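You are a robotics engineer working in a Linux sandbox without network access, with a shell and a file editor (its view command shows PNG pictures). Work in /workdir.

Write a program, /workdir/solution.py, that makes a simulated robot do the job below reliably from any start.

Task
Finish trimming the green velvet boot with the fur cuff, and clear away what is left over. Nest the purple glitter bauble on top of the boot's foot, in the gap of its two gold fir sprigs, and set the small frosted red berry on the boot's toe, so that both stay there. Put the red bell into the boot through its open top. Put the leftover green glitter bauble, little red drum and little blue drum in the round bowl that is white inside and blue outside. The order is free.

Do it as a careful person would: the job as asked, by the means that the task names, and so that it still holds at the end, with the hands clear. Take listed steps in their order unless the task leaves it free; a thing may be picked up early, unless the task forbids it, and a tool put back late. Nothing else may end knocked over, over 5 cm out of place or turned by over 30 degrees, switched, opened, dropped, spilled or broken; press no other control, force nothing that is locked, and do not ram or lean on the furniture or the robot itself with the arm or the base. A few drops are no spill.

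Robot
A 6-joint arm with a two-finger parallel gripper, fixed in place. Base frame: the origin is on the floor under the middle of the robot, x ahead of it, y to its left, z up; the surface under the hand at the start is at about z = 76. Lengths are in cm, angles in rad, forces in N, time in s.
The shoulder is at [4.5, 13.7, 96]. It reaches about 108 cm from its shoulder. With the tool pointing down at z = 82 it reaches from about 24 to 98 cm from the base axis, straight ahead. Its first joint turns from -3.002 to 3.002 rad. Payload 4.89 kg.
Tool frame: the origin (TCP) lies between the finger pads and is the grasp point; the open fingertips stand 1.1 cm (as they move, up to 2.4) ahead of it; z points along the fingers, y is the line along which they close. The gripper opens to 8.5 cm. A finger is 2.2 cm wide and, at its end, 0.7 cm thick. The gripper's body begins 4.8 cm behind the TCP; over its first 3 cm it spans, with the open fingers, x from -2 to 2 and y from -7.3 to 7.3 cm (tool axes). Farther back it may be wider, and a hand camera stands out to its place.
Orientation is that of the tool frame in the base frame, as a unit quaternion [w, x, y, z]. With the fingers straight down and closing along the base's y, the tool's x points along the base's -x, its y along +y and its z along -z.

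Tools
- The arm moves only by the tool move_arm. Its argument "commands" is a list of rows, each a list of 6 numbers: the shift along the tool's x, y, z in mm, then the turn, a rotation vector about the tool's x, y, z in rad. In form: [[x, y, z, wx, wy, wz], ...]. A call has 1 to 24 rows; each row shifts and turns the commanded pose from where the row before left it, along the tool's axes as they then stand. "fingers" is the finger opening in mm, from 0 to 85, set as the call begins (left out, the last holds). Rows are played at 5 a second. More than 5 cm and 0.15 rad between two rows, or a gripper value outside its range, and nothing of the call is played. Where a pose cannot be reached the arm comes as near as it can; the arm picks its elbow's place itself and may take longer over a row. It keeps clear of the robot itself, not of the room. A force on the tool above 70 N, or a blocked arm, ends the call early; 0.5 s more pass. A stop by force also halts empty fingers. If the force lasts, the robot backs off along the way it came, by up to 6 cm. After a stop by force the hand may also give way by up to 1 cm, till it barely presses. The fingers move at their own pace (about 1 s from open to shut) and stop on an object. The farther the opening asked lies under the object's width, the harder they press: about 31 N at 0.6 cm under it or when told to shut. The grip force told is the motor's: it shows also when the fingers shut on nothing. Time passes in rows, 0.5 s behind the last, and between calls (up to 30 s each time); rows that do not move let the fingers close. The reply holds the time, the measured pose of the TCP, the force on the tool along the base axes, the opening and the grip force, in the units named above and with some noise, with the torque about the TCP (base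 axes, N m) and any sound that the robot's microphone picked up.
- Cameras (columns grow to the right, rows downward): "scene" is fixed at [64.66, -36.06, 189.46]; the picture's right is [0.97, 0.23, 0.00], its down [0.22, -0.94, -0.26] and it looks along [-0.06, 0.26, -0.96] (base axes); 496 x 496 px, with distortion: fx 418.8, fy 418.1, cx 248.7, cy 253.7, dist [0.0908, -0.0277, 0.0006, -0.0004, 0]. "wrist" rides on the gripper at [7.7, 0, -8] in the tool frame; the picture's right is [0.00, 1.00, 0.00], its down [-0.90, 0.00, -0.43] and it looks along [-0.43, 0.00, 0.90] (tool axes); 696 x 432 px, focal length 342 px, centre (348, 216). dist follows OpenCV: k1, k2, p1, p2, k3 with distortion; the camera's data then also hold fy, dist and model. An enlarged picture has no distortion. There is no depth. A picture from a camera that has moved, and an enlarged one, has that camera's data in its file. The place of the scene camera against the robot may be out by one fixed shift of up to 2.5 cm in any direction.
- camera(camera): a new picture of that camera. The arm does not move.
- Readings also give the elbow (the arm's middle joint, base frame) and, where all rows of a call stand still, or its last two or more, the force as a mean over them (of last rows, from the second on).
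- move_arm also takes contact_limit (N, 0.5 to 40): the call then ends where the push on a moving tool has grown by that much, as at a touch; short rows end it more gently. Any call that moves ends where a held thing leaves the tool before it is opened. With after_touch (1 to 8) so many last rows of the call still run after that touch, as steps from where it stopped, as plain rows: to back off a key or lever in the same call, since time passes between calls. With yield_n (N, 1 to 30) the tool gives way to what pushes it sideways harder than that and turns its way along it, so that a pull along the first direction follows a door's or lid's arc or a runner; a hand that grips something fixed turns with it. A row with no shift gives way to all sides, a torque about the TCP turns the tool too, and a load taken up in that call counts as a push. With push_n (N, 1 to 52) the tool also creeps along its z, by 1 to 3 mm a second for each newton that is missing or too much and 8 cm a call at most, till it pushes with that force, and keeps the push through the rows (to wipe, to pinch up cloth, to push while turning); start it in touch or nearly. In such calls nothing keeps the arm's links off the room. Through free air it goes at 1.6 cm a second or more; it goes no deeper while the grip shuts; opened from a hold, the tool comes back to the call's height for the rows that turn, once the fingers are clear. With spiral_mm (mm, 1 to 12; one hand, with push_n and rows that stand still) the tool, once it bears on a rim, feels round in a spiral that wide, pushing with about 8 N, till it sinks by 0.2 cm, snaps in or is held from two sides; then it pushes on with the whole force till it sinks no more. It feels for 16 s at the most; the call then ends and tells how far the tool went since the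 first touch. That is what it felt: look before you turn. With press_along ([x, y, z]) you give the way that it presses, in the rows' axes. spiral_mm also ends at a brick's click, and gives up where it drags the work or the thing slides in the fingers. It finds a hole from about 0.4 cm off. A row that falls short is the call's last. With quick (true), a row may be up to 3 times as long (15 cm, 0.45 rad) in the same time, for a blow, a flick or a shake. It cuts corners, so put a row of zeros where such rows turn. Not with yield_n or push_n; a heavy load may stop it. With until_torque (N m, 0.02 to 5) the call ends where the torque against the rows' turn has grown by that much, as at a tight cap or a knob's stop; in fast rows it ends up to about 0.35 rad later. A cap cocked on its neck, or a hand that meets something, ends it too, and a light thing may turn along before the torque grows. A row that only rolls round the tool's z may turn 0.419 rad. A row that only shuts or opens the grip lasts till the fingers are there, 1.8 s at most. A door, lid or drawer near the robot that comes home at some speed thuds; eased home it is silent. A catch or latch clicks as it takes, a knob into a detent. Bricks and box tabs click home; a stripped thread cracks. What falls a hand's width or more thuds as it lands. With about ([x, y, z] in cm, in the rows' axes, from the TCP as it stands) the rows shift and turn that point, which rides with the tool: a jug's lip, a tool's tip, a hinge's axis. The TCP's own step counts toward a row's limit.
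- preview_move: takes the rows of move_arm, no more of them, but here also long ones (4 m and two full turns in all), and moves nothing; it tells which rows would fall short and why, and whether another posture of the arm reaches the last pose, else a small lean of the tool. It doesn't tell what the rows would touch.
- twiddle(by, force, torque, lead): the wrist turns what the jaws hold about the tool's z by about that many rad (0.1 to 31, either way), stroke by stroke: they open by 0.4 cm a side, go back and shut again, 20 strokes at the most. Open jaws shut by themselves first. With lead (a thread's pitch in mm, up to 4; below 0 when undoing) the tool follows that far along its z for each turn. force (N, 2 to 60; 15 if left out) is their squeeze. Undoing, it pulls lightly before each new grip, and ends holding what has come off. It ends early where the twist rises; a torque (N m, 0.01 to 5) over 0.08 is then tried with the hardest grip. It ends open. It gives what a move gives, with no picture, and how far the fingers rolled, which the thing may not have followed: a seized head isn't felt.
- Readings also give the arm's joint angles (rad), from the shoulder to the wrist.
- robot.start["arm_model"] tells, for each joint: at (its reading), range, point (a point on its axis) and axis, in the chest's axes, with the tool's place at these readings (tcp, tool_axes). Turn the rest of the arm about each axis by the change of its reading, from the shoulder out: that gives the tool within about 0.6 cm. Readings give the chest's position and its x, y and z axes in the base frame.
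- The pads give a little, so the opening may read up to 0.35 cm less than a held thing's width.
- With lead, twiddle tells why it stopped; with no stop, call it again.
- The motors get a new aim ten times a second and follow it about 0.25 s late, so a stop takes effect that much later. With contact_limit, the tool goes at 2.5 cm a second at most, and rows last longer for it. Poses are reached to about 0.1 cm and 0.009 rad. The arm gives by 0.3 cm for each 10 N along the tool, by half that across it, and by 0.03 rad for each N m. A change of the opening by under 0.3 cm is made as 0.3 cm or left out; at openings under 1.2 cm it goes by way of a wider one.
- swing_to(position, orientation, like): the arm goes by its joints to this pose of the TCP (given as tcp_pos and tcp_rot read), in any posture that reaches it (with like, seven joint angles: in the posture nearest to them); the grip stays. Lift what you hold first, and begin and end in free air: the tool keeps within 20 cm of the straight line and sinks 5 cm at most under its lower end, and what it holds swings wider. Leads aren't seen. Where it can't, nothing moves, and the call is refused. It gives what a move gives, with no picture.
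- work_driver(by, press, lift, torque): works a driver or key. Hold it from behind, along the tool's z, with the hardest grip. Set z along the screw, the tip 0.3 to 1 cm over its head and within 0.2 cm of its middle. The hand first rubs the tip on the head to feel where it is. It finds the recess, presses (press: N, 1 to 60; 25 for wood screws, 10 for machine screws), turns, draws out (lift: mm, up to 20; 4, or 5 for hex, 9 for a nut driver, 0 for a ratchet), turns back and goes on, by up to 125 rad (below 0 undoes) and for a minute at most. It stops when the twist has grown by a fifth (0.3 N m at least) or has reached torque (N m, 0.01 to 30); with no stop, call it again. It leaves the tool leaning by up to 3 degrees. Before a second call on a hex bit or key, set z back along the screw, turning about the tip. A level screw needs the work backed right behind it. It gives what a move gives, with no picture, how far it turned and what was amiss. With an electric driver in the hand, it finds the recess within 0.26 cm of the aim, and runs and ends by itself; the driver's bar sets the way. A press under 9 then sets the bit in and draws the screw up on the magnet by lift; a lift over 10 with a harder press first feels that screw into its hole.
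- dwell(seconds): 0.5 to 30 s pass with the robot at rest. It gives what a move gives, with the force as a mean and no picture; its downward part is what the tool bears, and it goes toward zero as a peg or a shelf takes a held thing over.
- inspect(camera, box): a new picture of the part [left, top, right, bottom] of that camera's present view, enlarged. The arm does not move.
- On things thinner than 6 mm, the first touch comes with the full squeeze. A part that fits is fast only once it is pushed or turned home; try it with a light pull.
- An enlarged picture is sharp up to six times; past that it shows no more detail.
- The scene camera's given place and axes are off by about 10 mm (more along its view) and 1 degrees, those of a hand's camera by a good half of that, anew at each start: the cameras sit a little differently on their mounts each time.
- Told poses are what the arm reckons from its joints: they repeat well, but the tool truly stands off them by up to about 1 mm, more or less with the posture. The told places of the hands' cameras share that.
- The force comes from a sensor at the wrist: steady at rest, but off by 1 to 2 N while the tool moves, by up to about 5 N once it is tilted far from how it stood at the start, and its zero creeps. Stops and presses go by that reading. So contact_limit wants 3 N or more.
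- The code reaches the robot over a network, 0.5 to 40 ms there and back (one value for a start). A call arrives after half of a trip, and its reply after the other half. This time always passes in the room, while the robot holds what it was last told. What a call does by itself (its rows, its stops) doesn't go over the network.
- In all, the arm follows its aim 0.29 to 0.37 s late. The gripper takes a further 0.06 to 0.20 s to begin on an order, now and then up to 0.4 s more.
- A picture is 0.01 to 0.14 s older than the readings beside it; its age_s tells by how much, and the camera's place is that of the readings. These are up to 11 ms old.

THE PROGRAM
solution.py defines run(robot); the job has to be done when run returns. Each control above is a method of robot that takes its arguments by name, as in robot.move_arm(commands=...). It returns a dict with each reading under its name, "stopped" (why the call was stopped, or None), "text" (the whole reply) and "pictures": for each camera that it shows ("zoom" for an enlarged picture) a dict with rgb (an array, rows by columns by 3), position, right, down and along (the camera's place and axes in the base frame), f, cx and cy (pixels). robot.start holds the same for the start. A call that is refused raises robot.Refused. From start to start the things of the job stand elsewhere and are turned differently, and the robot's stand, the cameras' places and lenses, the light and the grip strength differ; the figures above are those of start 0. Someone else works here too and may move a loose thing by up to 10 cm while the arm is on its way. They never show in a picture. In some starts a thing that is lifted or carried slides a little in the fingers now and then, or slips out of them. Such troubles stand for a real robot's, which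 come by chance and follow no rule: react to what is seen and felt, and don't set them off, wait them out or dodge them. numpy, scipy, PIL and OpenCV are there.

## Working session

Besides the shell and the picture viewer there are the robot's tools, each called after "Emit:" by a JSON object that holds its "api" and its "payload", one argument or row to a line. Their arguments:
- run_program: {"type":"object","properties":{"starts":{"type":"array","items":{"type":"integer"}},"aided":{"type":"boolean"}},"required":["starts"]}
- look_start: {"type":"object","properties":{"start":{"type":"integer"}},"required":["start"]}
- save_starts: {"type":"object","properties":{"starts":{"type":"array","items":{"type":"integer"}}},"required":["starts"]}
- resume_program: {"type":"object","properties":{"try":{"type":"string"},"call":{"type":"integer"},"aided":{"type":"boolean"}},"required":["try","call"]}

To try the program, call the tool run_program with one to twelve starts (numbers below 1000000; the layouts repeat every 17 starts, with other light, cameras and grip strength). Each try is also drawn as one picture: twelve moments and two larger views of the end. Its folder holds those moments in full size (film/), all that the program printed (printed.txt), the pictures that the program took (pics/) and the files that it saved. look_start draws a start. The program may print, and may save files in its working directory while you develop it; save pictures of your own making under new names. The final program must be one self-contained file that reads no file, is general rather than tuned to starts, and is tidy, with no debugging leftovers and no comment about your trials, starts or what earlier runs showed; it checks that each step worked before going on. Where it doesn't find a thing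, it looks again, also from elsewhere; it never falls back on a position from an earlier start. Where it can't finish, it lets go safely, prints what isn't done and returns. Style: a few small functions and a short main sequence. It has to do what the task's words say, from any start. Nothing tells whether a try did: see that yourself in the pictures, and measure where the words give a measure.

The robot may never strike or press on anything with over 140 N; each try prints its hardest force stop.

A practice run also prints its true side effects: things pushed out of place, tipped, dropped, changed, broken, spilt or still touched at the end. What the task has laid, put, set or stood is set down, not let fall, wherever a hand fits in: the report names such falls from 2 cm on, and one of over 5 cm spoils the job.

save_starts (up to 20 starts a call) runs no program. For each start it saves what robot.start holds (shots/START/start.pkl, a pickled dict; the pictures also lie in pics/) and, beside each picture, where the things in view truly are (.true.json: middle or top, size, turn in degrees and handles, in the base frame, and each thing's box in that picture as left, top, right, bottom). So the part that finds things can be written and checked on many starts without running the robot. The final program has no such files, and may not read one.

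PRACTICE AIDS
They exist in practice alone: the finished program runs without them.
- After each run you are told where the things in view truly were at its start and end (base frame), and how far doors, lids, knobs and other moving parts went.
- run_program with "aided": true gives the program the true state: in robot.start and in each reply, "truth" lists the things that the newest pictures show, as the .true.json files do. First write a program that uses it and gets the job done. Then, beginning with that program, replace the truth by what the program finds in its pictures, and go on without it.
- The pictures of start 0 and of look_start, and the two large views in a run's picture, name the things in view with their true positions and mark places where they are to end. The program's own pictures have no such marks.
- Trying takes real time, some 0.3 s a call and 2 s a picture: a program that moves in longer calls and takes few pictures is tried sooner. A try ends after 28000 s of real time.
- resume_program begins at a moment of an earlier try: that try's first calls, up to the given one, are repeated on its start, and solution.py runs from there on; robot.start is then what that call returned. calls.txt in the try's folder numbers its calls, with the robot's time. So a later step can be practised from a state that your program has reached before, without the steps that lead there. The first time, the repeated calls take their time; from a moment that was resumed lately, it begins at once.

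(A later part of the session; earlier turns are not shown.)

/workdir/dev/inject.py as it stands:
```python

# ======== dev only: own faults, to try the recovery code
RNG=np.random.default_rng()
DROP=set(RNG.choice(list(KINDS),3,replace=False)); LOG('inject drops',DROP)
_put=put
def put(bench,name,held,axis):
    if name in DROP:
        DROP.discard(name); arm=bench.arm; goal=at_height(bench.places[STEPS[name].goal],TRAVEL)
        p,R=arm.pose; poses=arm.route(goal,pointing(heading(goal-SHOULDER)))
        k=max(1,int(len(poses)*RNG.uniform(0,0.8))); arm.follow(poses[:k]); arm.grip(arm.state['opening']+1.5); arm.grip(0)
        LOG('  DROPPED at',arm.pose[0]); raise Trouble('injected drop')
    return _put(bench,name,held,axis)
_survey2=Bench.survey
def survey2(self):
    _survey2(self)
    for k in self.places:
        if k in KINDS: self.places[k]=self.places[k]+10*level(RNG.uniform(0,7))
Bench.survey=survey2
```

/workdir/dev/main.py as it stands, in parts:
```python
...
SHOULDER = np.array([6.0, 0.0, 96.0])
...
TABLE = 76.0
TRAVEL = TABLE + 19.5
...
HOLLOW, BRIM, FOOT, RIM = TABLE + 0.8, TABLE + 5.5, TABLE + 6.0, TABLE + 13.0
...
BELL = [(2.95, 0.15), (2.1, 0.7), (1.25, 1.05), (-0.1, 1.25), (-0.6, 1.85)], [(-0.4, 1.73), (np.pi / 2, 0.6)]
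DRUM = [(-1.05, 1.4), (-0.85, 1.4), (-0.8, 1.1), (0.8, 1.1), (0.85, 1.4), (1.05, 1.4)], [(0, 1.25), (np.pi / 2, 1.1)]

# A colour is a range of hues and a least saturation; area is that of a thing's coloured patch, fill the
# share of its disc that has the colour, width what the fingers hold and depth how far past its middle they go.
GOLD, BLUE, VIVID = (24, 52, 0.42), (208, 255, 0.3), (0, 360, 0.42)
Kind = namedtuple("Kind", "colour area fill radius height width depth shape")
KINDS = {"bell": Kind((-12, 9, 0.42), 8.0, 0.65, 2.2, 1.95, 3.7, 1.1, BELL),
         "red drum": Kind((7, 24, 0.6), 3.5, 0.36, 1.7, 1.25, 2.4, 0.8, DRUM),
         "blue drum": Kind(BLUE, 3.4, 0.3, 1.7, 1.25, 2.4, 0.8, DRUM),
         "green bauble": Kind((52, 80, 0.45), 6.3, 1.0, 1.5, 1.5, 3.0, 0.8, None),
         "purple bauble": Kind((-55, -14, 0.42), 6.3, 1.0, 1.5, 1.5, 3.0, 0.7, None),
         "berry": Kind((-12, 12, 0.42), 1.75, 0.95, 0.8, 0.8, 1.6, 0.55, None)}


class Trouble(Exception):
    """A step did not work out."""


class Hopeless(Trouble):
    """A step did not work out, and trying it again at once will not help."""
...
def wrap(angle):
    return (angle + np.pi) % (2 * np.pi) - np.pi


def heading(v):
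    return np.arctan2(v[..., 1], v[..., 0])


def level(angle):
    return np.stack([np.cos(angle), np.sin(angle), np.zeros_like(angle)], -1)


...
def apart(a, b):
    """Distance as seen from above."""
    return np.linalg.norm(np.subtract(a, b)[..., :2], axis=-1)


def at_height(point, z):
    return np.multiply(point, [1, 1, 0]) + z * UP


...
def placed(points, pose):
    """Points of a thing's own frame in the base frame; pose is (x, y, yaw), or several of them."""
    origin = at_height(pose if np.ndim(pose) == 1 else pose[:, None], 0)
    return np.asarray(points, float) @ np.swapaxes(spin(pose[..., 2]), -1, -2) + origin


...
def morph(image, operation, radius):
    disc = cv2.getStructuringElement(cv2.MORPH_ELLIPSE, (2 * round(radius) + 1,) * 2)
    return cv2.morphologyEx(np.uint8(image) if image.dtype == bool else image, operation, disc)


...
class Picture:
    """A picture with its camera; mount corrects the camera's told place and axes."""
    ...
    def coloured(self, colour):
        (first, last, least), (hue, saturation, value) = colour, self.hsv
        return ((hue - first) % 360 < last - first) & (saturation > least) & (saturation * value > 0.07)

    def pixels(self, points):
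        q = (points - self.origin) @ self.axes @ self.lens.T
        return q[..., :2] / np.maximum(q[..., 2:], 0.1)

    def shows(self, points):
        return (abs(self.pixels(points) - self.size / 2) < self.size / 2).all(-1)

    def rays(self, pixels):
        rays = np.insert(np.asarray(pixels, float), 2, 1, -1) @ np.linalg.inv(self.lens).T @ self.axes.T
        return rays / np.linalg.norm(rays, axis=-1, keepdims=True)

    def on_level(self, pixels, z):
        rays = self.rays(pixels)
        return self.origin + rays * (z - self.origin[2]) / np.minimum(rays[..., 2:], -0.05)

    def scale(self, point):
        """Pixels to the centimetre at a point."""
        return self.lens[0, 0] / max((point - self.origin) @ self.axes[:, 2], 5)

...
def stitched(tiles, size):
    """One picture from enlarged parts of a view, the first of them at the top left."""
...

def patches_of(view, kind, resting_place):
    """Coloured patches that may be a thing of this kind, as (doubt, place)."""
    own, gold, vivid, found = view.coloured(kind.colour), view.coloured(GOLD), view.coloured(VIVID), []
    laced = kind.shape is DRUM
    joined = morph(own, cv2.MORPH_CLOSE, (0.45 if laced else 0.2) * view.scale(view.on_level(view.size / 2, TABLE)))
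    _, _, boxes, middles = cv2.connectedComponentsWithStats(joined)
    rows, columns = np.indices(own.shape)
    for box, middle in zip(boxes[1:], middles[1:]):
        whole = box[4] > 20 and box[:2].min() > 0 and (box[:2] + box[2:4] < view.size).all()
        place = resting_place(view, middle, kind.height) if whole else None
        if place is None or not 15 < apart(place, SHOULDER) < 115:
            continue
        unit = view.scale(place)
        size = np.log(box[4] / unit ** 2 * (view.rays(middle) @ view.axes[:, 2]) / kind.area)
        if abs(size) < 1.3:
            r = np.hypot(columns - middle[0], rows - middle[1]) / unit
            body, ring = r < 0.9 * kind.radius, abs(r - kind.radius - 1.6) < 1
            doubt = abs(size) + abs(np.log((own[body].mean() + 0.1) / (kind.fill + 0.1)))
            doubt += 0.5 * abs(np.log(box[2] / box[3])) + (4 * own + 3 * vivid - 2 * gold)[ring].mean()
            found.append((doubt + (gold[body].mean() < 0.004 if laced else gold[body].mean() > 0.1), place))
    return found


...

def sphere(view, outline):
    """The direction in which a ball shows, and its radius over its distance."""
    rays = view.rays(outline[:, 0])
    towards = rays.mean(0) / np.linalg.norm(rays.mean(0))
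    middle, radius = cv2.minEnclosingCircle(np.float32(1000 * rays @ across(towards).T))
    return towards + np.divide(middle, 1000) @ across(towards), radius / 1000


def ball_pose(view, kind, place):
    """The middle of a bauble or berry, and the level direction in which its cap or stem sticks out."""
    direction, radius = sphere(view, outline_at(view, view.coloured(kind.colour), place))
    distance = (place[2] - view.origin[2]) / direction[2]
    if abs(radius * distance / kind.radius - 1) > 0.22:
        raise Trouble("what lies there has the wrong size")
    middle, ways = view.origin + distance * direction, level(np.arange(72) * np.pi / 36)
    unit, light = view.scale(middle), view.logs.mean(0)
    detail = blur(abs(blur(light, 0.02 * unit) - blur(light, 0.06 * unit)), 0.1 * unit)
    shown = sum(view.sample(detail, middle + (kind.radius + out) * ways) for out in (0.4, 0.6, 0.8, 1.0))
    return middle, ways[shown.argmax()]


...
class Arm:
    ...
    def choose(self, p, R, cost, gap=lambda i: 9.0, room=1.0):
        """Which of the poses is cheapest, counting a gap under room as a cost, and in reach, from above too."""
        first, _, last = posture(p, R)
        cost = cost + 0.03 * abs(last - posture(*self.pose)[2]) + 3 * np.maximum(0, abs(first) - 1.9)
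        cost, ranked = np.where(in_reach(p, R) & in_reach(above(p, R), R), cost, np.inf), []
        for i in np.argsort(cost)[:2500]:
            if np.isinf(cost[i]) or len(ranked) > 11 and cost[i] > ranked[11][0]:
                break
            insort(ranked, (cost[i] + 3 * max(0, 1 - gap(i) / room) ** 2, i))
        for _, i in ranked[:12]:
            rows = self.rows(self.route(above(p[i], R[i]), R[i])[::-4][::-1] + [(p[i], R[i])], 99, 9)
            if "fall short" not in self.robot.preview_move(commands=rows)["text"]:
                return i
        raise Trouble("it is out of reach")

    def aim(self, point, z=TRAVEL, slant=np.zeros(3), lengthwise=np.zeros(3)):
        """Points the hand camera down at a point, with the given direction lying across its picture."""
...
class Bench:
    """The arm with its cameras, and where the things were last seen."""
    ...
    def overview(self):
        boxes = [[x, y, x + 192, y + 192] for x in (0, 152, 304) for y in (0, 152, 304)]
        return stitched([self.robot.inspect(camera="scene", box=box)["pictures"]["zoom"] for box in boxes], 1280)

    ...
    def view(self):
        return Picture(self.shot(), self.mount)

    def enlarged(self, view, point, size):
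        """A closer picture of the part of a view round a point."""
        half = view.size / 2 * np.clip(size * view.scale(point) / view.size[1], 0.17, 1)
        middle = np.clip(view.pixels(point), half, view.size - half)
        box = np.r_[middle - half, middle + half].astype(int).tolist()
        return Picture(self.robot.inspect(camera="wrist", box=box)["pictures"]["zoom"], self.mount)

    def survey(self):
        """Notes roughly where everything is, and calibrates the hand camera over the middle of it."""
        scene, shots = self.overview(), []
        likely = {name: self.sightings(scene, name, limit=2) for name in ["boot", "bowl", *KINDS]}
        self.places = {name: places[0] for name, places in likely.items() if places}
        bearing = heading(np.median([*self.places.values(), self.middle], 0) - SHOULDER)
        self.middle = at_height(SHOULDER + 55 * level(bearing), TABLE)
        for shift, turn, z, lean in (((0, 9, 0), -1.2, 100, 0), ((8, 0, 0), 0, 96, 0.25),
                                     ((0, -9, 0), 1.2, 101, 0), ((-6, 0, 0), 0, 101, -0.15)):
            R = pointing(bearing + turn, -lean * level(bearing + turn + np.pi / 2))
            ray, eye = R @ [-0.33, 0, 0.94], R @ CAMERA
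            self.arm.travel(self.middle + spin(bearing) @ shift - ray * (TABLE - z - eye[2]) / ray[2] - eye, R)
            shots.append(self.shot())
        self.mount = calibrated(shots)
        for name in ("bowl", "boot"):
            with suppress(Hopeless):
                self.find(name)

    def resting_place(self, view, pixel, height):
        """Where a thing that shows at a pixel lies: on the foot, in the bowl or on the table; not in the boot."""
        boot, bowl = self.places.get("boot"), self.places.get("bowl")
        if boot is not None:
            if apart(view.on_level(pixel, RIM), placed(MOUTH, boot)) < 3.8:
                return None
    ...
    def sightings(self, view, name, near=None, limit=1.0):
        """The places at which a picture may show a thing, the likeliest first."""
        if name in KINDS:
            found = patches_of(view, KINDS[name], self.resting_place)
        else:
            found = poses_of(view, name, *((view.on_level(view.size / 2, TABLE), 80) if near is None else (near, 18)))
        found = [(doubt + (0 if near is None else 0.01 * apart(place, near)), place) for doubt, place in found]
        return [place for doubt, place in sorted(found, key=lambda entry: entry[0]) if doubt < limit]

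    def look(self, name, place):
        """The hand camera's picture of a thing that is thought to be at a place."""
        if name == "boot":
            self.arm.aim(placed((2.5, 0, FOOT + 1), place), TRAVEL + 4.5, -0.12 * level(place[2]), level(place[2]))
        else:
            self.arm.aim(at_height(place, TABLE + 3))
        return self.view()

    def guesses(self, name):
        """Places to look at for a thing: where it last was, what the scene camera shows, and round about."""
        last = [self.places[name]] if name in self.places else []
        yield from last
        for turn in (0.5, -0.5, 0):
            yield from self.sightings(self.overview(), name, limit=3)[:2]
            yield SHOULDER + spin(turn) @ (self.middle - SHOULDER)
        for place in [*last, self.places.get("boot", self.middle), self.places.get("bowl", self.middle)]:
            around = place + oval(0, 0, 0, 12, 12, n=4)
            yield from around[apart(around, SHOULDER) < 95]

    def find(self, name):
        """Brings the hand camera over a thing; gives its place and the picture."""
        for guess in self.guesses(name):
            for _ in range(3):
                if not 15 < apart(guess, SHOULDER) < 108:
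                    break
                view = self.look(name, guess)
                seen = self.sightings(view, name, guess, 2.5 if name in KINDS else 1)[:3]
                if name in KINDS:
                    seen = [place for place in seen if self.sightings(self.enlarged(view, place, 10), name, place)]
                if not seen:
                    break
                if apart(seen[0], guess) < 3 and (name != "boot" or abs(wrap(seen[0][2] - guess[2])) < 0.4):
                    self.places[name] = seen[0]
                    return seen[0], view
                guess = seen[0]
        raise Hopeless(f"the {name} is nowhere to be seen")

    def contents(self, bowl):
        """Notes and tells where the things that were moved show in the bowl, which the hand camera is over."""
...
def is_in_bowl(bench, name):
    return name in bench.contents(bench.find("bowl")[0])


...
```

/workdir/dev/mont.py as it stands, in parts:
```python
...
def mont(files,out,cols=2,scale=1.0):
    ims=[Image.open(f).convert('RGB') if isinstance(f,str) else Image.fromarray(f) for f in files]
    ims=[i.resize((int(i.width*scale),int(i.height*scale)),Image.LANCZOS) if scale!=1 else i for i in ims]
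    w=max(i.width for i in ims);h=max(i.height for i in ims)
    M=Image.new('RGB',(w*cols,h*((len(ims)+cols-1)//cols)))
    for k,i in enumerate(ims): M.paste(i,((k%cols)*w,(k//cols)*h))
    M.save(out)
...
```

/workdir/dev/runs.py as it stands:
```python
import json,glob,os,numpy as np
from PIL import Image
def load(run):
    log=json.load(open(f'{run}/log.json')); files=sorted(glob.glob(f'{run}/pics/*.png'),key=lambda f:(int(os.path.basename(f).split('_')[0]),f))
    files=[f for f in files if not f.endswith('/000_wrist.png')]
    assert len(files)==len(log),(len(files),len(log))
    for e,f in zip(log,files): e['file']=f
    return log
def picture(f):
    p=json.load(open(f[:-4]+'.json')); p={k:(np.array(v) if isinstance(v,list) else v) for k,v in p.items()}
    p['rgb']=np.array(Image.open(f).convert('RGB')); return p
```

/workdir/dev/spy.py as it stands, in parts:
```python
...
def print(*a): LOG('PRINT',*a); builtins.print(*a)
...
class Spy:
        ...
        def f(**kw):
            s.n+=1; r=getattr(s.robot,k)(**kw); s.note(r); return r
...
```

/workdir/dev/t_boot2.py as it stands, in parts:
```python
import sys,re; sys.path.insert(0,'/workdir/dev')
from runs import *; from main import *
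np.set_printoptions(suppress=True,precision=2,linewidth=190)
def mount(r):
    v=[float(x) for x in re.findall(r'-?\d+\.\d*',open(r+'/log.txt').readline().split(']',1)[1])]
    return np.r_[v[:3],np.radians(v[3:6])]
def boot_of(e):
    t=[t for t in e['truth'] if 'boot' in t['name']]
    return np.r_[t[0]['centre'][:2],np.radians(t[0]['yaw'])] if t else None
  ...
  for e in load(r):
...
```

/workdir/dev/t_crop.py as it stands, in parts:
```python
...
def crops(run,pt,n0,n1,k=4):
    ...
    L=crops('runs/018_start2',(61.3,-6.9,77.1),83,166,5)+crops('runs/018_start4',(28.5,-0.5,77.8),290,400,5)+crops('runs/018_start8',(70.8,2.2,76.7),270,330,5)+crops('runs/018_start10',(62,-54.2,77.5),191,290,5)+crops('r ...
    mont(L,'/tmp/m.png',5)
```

```bash
cd /workdir && cp dev/main.py dev/main_v2.py && python3 - <<'E'
s=open('dev/main.py').read()
a=s.index('def patches_of'); b=s.index('def sphere')
s=s[:a]+'''def solid(view, kind, unit):
    """The mask of a kind's colour with laces and glints filled in and thin streaks taken away."""
    closed = morph(view.coloured(kind.colour), cv2.MORPH_CLOSE, (0.45 if kind.shape is DRUM else 0.2) * unit)
    return closed if kind.shape else morph(closed, cv2.MORPH_OPEN, 0.4 * kind.radius * unit)


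def patches_of(view, kind, resting_place):
    """Coloured patches that may be a thing of this kind, as (doubt, place)."""
    own, vivid, found = view.coloured(kind.colour), view.coloured(VIVID), []
    gold, unit = view.coloured(GOLD) & ~own, view.scale(view.on_level(view.size / 2, TABLE))
    _, _, boxes, middles = cv2.connectedComponentsWithStats(solid(view, kind, unit))
    rows, columns = np.indices(own.shape)
    for box, middle in zip(boxes[1:], middles[1:]):
        whole = box[4] > 20 and box[:2].min() > 0 and (box[:2] + box[2:4] < view.size).all()
        place = resting_place(view, middle, kind.height) if whole else None
        if place is None or not 15 < apart(place, SHOULDER) < 115:
            continue
        unit = view.scale(place)
        size = np.log(box[4] / unit ** 2 * (view.rays(middle) @ view.axes[:, 2]) / kind.area)
        if abs(size) < 1.3:
            r = np.hypot(columns - middle[0], rows - middle[1]) / unit
            body, ring = r < 0.9 * kind.radius, abs(r - kind.radius - 1.6) < 1
            doubt = abs(size) + abs(np.log((own[body].mean() + 0.1) / (kind.fill + 0.1)))
            doubt += 0.5 * abs(np.log(box[2] / box[3])) + (4 * own + 3 * vivid - 2 * gold)[ring].mean()
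            laces = gold[body].mean()
            found.append((doubt + (laces < 0.004 if kind.shape is DRUM else laces > 0.1 and kind.height != 1.5), place))
    return found


def outline_at(view, mask, point):
    """The outline of the largest piece of a mask close to a point."""
    unit, pixel = view.scale(point), view.pixels(point).tolist()
    outlines = cv2.findContours(morph(mask, cv2.MORPH_CLOSE, 0.1 * unit), cv2.RETR_EXTERNAL, cv2.CHAIN_APPROX_NONE)[0]
    outlines = [outline for outline in outlines if cv2.pointPolygonTest(outline, pixel, True) > -unit]
    if not outlines:
        raise Trouble("it is not where it was")
    return max(outlines, key=cv2.contourArea)


'''+s[b:]
s=s.replace('''         "berry": Kind((-12, 12, 0.42), 1.75, 0.95, 0.8, 0.8, 1.6, 0.55, None)}
''','''         "berry": Kind((-12, 12, 0.42), 1.75, 0.95, 0.8, 0.8, 1.6, 0.55, None)}
DRUMHEAD = KINDS["red drum"]._replace(colour=GOLD, area=5.7, fill=1.0, radius=1.35, shape=None)
''')
open('dev/main.py','w').write(s)
E
cat > dev/t_pat.py <<'E'
import sys,glob,pickle,importlib; sys.path.insert(0,'/workdir/dev')
from t_boot2 import mount,boot_of,load,picture,np
from multiprocessing import Pool
NAMES={'bell':'bell ornament','berry':'frosted craft berry','purple bauble':'glitter bauble','green bauble':'glitter bauble','red drum':'drum ornament','blue drum':'drum ornament','head':'drum ornament'}
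M=importlib.import_module(sys.argv[1])
def one(r):
    L=load(r); mt=mount(r); out=[]
    class B: pass
    b=B()
    def places(e):
        b.places={}
        if boot_of(e) is not None: b.places['boot']=boot_of(e)
        for t in e['truth']:
            if 'bowl' in t['name']: b.places['bowl']=np.r_[t['centre'][:2],0]
    rest=lambda v,p,h: M.Bench.resting_place(b,v,p,h)
    def ev(v,e,name,tag,tol):
        kind=M.DRUMHEAD if name=='head' else M.KINDS[name]
        T=[t['centre'] for t in e['truth'] if t['name']==NAMES[name] and (name!='head' or abs(t['centre'][2]-77.1)<0.07)]
        for d,p in M.patches_of(v,kind,rest):
            out.append((r[5:],e['n'],tag,name,float(d),bool(T and min(M.apart(p,t) for t in T)<tol),p.round(1).tolist()))
    heads=['head'] if hasattr(M,'DRUMHEAD') else []
    b.places={}; sc=M.stitched([picture(e['file']) for e in L[1:10]],1280)
    for name in list(M.KINDS)+heads: ev(sc,L[1],name,'scene',5)
    for e in L[10:]:
        name=e['label'][5:]
        if e['label'].startswith('find') and name in M.KINDS:
            d=picture(e['file'])
            if d['position'][2]>150: continue
            places(e); v=M.Picture(d,mt)
            for n in [name]+heads*('drum' in name): ev(v,e,n,'zoom' if 'zoom' in e['file'] else 'wrist',1.6)
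    return out
if __name__=='__main__':
    R=sorted(glob.glob('runs/01[4578]_*'))
    with Pool(2) as P: out=sum(P.map(one,R),[])
    pickle.dump(out,open(f'/tmp/{sys.argv[1]}.pkl','wb'))
    for tag in('scene','wrist','zoom'):
        for n in NAMES:
            t=sorted(o[4] for o in out if o[2]==tag and o[3]==n and o[5] and (tag=='scene' or o[0][:3]!='018' or n=='head')); f=sorted(o[4] for o in out if o[2]==tag and o[3]==n and not o[5])
            print(tag,n,len(t),'true med/top',np.round([np.median(t)]+t[-3:],2) if t else '', 'false',len(f),np.round(f[:4],2))
E
time python3 dev/t_pat.py main_v2; python3 dev/t_pat.py main
```

```text
multiprocessing.pool.RemoteTraceback: 
"""
Traceback (most recent call last):
  File "/workdir/dev/t_pat.py", line 29, in one
    places(e); v=M.Picture(d,mt)
                 ~~~~~~~~~^^^^^^
  File "/workdir/dev/main_v2.py", line 161, in __init__
    self.origin = data["position"] + axes @ mount[:3]
                                     ~~~~~^~~~~~~~~~~
ValueError: matmul: Input operand 1 has a mismatch in its core dimension 0, with gufunc signature (n?,k),(k,m?)->(n?,m?) (size 1 is different from 3)
"""

The above exception was the direct cause of the following exception:

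Traceback (most recent call last):
  File "/workdir/dev/t_pat.py", line 34, in <module>
    with Pool(2) as P: out=sum(P.map(one,R),[])
                               ~~~~~^^^^^^^
ValueError: matmul: Input operand 1 has a mismatch in its core dimension 0, with gufunc signature (n?,k),(k,m?)->(n?,m?) (size 1 is different from 3)

real	0m21.807s
user	0m32.967s
sys	0m2.432s
multiprocessing.pool.RemoteTraceback: 
"""
Traceback (most recent call last):
  File "/workdir/dev/t_pat.py", line 29, in one
    places(e); v=M.Picture(d,mt)
                 ~~~~~~~~~^^^^^^
  File "/workdir/dev/main.py", line 162, in __init__
    self.origin = data["position"] + axes @ mount[:3]
                                     ~~~~~^~~~~~~~~~~
ValueError: matmul: Input operand 1 has a mismatch in its core dimension 0, with gufunc signature (n?,k),(k,m?)->(n?,m?) (size 1 is different from 3)
"""

The above exception was the direct cause of the following exception:

Traceback (most recent call last):
  File "/workdir/dev/t_pat.py", line 34, in <module>
    with Pool(2) as P: out=sum(P.map(one,R),[])
                               ~~~~~^^^^^^^
ValueError: matmul: Input operand 1 has a mismatch in its core dimension 0, with gufunc signature (n?,k),(k,m?)->(n?,m?) (size 1 is different from 3)
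```

```bash
cd /workdir && sed -i "s|open(r+'/log.txt').readline().split|[l for l in open(r+'/log.txt') if l.startswith('survey')][0].split|" dev/t_boot2.py && time python3 dev/t_pat.py main_v2 2>&1 | tail -22; python3 dev/t_pat.py main 2>&1 | tail -22
```

```text
scene bell 27 true med/top [0.2  0.34 0.36 0.43] false 53 [0.27 1.65 1.67 1.72]
scene berry 28 true med/top [0.05 0.14 0.14 0.2 ] false 99 [0.82 1.3  1.39 1.4 ]
scene purple bauble 28 true med/top [0.04 0.08 0.09 0.19] false 0 []
scene green bauble 28 true med/top [0.04 0.06 0.13 0.53] false 0 []
scene red drum 28 true med/top [0.23 0.36 0.37 0.37] false 38 [1.26 1.62 1.62 1.64]
scene blue drum 28 true med/top [0.56 0.88 1.04 1.48] false 74 [1.67 1.76 1.76 1.9 ]
scene head 0 true med/top  false 0 []
wrist bell 24 true med/top [0.14 0.28 0.28 0.31] false 0 []
wrist berry 26 true med/top [0.06 0.1  0.11 0.13] false 75 [1.38 1.48 1.51 1.52]
wrist purple bauble 27 true med/top [0.04 0.07 0.07 0.08] false 0 []
wrist green bauble 26 true med/top [0.05 0.07 0.07 0.09] false 0 []
wrist red drum 25 true med/top [0.25 0.35 0.36 0.48] false 10 [1.51 1.6  1.78 1.87]
wrist blue drum 25 true med/top [0.36 0.54 0.56 0.81] false 15 [1.58 2.19 2.33 2.39]
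wrist head 0 true med/top  false 0 []
zoom bell 24 true med/top [0.12 0.22 0.24 0.27] false 0 []
zoom berry 26 true med/top [0.11 0.16 0.16 0.16] false 34 [1.71 1.71 1.72 1.73]
zoom purple bauble 27 true med/top [0.06 0.09 0.1  0.11] false 0 []
zoom green bauble 26 true med/top [0.07 0.09 0.09 0.1 ] false 0 []
zoom red drum 25 true med/top [0.26 0.33 0.35 0.37] false 7 [1.72 1.88 1.91 2.  ]
zoom blue drum 25 true med/top [0.2  0.26 0.29 0.31] false 4 [2.17 2.35 2.4  3.34]
zoom head 0 true med/top  false 0 []
scene bell 27 true med/top [0.2  0.34 0.36 0.43] false 53 [0.27 1.65 1.67 1.72]
scene berry 28 true med/top [0.06 0.16 0.16 0.24] false 58 [1.16 1.29 1.31 1.34]
scene purple bauble 28 true med/top [0.05 0.09 0.09 0.2 ] false 0 []
scene green bauble 28 true med/top [0.04 0.1  0.13 0.55] false 0 []
scene red drum 28 true med/top [0.23 0.36 0.37 0.37] false 38 [1.26 1.62 1.62 1.64]
scene blue drum 28 true med/top [0.56 0.88 1.04 1.48] false 74 [1.67 1.76 1.76 1.9 ]
scene head 0 true med/top  false 204 [0.53 0.56 0.56 0.59]
wrist bell 24 true med/top [0.14 0.28 0.28 0.31] false 0 []
wrist berry 26 true med/top [0.06 0.11 0.12 0.16] false 24 [1.25 1.36 1.42 1.48]
wrist purple bauble 27 true med/top [0.04 0.07 0.07 0.08] false 0 []
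wrist green bauble 26 true med/top [0.05 0.07 0.07 0.3 ] false 0 []
wrist red drum 25 true med/top [0.25 0.35 0.36 0.48] false 10 [1.51 1.6  1.78 1.87]
wrist blue drum 25 true med/top [0.36 0.54 0.56 0.81] false 15 [1.58 2.19 2.33 2.39]
wrist head 30 true med/top [0.55 0.99 1.66 1.76] false 105 [0.72 0.78 0.86 0.88]
zoom bell 24 true med/top [0.12 0.22 0.24 0.27] false 0 []
zoom berry 26 true med/top [0.1  0.15 0.15 0.16] false 26 [1.63 1.63 1.65 1.65]
zoom purple bauble 27 true med/top [0.06 0.09 0.09 0.1 ] false 0 []
zoom green bauble 26 true med/top [0.07 0.1  0.1  0.2 ] false 0 []
zoom red drum 25 true med/top [0.26 0.33 0.35 0.37] false 7 [1.72 1.88 1.91 2.  ]
zoom blue drum 25 true med/top [0.2  0.26 0.29 0.31] false 4 [2.17 2.35 2.4  3.34]
zoom head 13 true med/top [0.68 0.92 1.11 1.74] false 5 [1.63 1.72 2.05 2.19]
real	0m39.549s
user	1m0.904s
sys	0m3.276s
```

```bash
cd /workdir && cat > /tmp/a.py <<'E'
import sys,pickle; sys.path.insert(0,'/workdir/dev')
from t_crop import *
out=pickle.load(open('/tmp/main.pkl','rb'))
F=sorted([o for o in out if o[3]=='head' and not o[5] and o[2]!='scene'],key=lambda o:o[4])[:10]
T=sorted([o for o in out if o[3]=='head' and o[5] and o[2]!='scene'],key=lambda o:o[4]); T=[T[i] for i in np.linspace(0,len(T)-1,10).astype(int)]
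L=[]
for o in F+T:
    im=crops('runs/'+o[0],o[6],o[1],o[1],1)[0]; cv2.putText(im,f'{o[4]:.2f} {o[0]}',(3,240),0,0.5,(255,0,0),1); L.append(im)
mont(L,'/tmp/m.png',5,0.9)
print([(o[0],round(o[4],2),o[6]) for o in sorted([o for o in out if o[3]=='head' and o[2]=='scene'],key=lambda o:o[4])[:8]])
print([o for o in out if o[3]=='green bauble' and o[4]>0.15 and o[0][:3]!='018'])
E
python3 /tmp/a.py
```

```text
[('014_start12', 0.53, [67.2, -54.1, 77.2]), ('014_start10', 0.56, [60.1, -46.9, 77.2]), ('018_start10', 0.56, [60.1, -46.9, 77.2]), ('014_start12', 0.59, [70.3, -46.4, 77.2]), ('014_start15', 0.66, [65.4, 14.6, 77.2]), ('017_start23456', 0.71, [-58.6, -74.8, 77.2]), ('018_start2', 0.76, [104.0, 8.6, 77.2]), ('018_start4', 0.8, [84.9, 1.3, 77.2])]
[('014_start16', 1, 'scene', 'green bauble', 0.5462693481124842, True, [26.8, 16.2, 77.5]), ('017_start23456', 124, 'wrist', 'green bauble', 0.30054240548078637, True, [41.8, -28.4, 77.5]), ('017_start23456', 125, 'zoom', 'green bauble', 0.20183082474197228, True, [41.8, -28.4, 77.5])]
```

View /tmp/m.png

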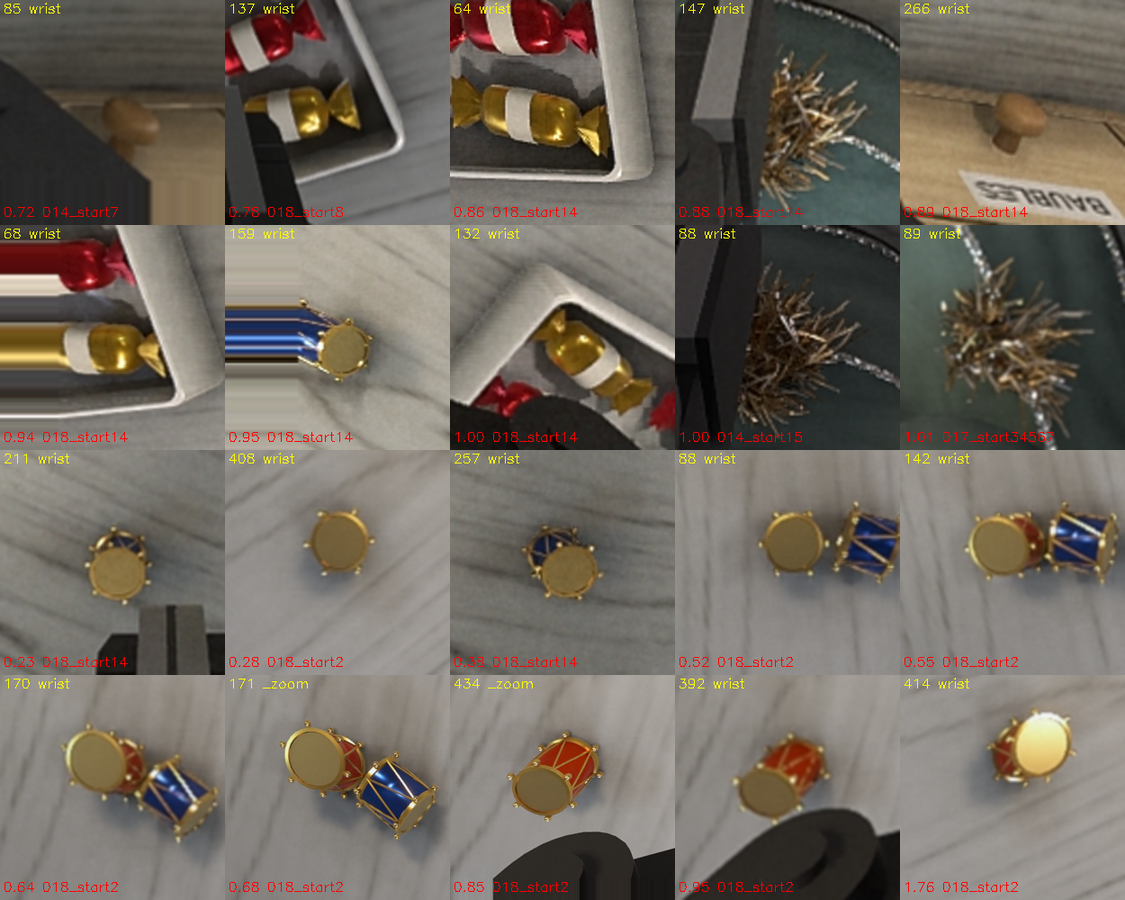

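```bash
cd /workdir && python3 - <<'E'
s=open('dev/main.py').read()
def rep(a,b):
    global s
    assert s.count(a)==1,(a,s.count(a))
    s=s.replace(a,b)
a=s.index('# A colour is a range'); b=s.index('class Trouble')
s=s[:a]+'''# A colour is a range of hues and a least saturation; area is that of a thing's coloured patch, fill and gold
# the shares of its disc that have the colour or gold, width what the fingers hold, depth how far past its middle.
GOLD, BLUE, VIVID = (24, 52, 0.42), (208, 255, 0.3), (0, 360, 0.42)
Kind = namedtuple("Kind", "colour area fill gold radius height width depth shape")
KINDS = {"bell": Kind((-12, 9, 0.42), 8.0, 0.65, (0, 0.1), 2.2, 1.95, 3.7, 1.1, BELL),
         "red drum": Kind((7, 24, 0.6), 3.5, 0.36, (0.004, 1), 1.7, 1.25, 2.4, 0.8, DRUM),
         "blue drum": Kind(BLUE, 3.4, 0.3, (0.004, 1), 1.7, 1.25, 2.4, 0.8, DRUM),
         "green bauble": Kind((52, 80, 0.45), 6.3, 1.0, (0, 0.3), 1.5, 1.5, 3.0, 0.8, None),
         "purple bauble": Kind((-55, -14, 0.42), 6.3, 1.0, (0, 0.3), 1.5, 1.5, 3.0, 0.7, None),
         "berry": Kind((-12, 12, 0.42), 1.75, 0.95, (0, 0.1), 0.8, 0.8, 1.6, 0.55, None)}
DRUMHEAD = Kind(GOLD, 4.6, 1.0, (0, 1), 1.3, 1.25, 2.4, 0.8, None)


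'''+s[b:]
rep('''            laces = gold[body].mean()
            found.append((doubt + (laces < 0.004 if kind.shape is DRUM else laces > 0.1 and kind.height != 1.5), place))
''','''            found.append((doubt + (not kind.gold[0] <= gold[body].mean() <= kind.gold[1]), place))
''')
rep('''    direction, radius = sphere(view, outline_at(view, view.coloured(kind.colour), place))
''','''    direction, radius = sphere(view, outline_at(view, solid(view, kind, view.scale(place)), place))
''')
rep('''            found = patches_of(view, KINDS[name], self.resting_place)
''','''            found = patches_of(view, KINDS[name], self.resting_place)
            if KINDS[name].shape is DRUM and name in self.taken_from:
                found += [(2 * doubt, place) for doubt, place in patches_of(view, DRUMHEAD, self.resting_place)]
''')
rep('''        raise Trouble("it is out of reach")''','''        raise Hopeless("it is out of reach")''')
rep('''            for _ in range(3):
                if not 15 < apart(guess, SHOULDER) < 108:
                    break
                view = self.look(name, guess)
                seen = self.sightings(view, name, guess, 2.5 if name in KINDS else 1)[:3]
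                if name in KINDS:
                    seen = [place for place in seen if self.sightings(self.enlarged(view, place, 10), name, place)]
                if not seen:
                    break
                if apart(seen[0], guess) < 3 and (name != "boot" or abs(wrap(seen[0][2] - guess[2])) < 0.4):
                    self.places[name] = seen[0]
                    return seen[0], view
                guess = seen[0]
        raise Hopeless''','''            with suppress(Hopeless):
                for _ in range(3):
                    place, view = self.look(name, guess)
                    if apart(place, guess) < 3 and (name != "boot" or abs(wrap(place[2] - guess[2])) < 0.4):
                        self.places[name] = place
                        return place, view
                    guess = place
        raise Hopeless''')
rep('''    def look(self, name, place):
        """The hand camera's picture of a thing that is thought to be at a place."""
        if name == "boot":
            self.arm.aim(placed((2.5, 0, FOOT + 1), place), TRAVEL + 4.5, -0.12 * level(place[2]), level(place[2]))
        else:
            self.arm.aim(at_height(place, TABLE + 3))
        return self.view()
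''','''    def look(self, name, guess):
        """Points the hand camera at where a thing is thought to be; gives the place it shows at and the picture."""
        if name == "boot":
            self.arm.aim(placed((2.5, 0, FOOT + 1), guess), TRAVEL + 4.5, -0.12 * level(guess[2]), level(guess[2]))
        else:
            self.arm.aim(at_height(guess, TABLE + 3))
        view = self.view()
        for place in self.sightings(view, name, guess, 2.5 if name in KINDS else 1)[:3]:
            if name not in KINDS or self.sightings(self.enlarged(view, place, 10), name, place):
                return place, view
        raise Hopeless(f"the {name} does not show there")
''')
rep('''            yield from self.sightings(self.overview(), name, limit=3)[:2]
''','''            likely = self.sightings(self.overview(), name, limit=3)
            yield from [place for place in likely if apart(place, SHOULDER) < 108][:2]
''')
rep('''    return name in bench.contents(bench.find("bowl")[0])
''','''    """It shows from above or, like a drum on its head, at a slant."""
    bowl = bench.find("bowl")[0]
    if name in bench.contents(bowl):
        return True
    bench.arm.aim(at_height(bowl, HOLLOW), slant=0.5 * level(heading(bowl - SHOULDER)))
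    return name in bench.contents(bowl)
''')
open('dev/main.py','w').write(s)
E
python3 dev/t_pat.py main 2>&1 | grep -E "head|green|berry"
cat > dev/t_ball.py <<'E'
import sys,glob; sys.path.insert(0,'/workdir/dev')
from t_boot2 import mount,load,picture,np
import main as N, main_v2 as O
res={}
for r in sorted(glob.glob('runs/01[4578]_*')):
    L=load(r); mt=mount(r)
    for e in L:
        name=e['label'][6:]
        if not e['label'].startswith('after') or name not in('berry','green bauble','purple bauble'): continue
        d=picture(e['file']); v=N.Picture(d,mt)
        T=[t for t in e['truth'] if name.split()[-1] in t['name'] and t['centre'][2]<78 and v.shows(np.array(t['centre']))]
        T=[t for t in T if v.coloured(N.KINDS[name].colour)[tuple(np.int32(v.pixels(np.array(t['centre']))[::-1]))] or name=='berry']
        if not T: continue
        c=np.array(T[0]['centre']); out=[]
        for M in (O,N):
            try: out.append(M.ball_pose(v,M.KINDS[name],c)[0])
            except M.Trouble as t: out.append(None)
        if out[0] is None or out[1] is None: print(r,e['n'],name,out)
        else: res.setdefault((name,e['file'][-9:-4]),[]).append(N.apart(*out))
for k,v in res.items(): print(k,len(v),np.round(np.sort(v)[[len(v)//2,-3,-2,-1]],3))
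E
python3 dev/t_ball.py
```

```text
scene berry 28 true med/top [0.06 0.16 0.16 0.24] false 58 [1.16 1.29 1.31 1.34]
scene green bauble 28 true med/top [0.04 0.1  0.13 0.55] false 0 []
scene head 0 true med/top  false 235 [0.72 0.79 0.79 0.79]
wrist berry 26 true med/top [0.06 0.11 0.12 0.16] false 24 [1.25 1.36 1.42 1.48]
wrist green bauble 26 true med/top [0.05 0.07 0.07 0.3 ] false 0 []
wrist head 30 true med/top [0.33 0.77 1.43 1.51] false 116 [0.48 0.65 0.7  0.71]
zoom berry 26 true med/top [0.1  0.15 0.15 0.16] false 26 [1.63 1.63 1.65 1.65]
zoom green bauble 26 true med/top [0.07 0.1  0.1  0.2 ] false 0 []
zoom head 13 true med/top [0.48 0.85 0.87 1.48] false 6 [1.38 1.49 1.74 1.79]
runs/018_start8 314 berry [None, array([70.99,  1.71, 76.7 ])]
runs/018_start8 331 berry [None, array([70.99,  1.72, 76.7 ])]
runs/018_start8 441 berry [None, array([71.01,  1.73, 76.7 ])]
runs/018_start8 458 berry [None, array([71.  ,  1.76, 76.7 ])]
runs/018_start8 475 berry [None, array([71.03,  1.71, 76.7 ])]
runs/018_start8 492 berry [None, array([71.  ,  1.69, 76.7 ])]
runs/018_start8 509 berry [None, array([71.01,  1.74, 76.7 ])]
('green bauble', '_zoom') 29 [0.   0.01 0.02 0.02]
('green bauble', 'wrist') 29 [0.01 0.01 0.01 0.03]
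('berry', '_zoom') 38 [0.01 0.05 0.06 0.09]
('berry', 'wrist') 31 [0.01 0.04 0.16 0.17]
('purple bauble', '_zoom') 31 [0.01 0.01 0.01 0.03]
('purple bauble', 'wrist') 31 [0.01 0.01 0.02 0.04]
```

```bash
cd /workdir && sed -i 's/if apart(place, SHOULDER) < 108\]\[:2\]/if apart(place, self.middle) < 70][:2]/' dev/main.py && grep -n "self.middle) < 70" dev/main.py && sed -i "s/DROP=set(RNG.choice(list(KINDS),3,replace=False))/DROP={'red drum','blue drum',str(RNG.choice(['bell','berry','purple bauble','green bauble']))}/" dev/inject.py && cat dev/main.py dev/spy.py dev/inject.py > solution.py && python3 -c "import ast;ast.parse(open('solution.py').read())" && echo ok; rm -rf runs/00[1-9]_* runs/010_*; du -sh runs
```

```text
661:            yield from [place for place in likely if apart(place, self.middle) < 70][:2]
ok
2.3G	runs
```

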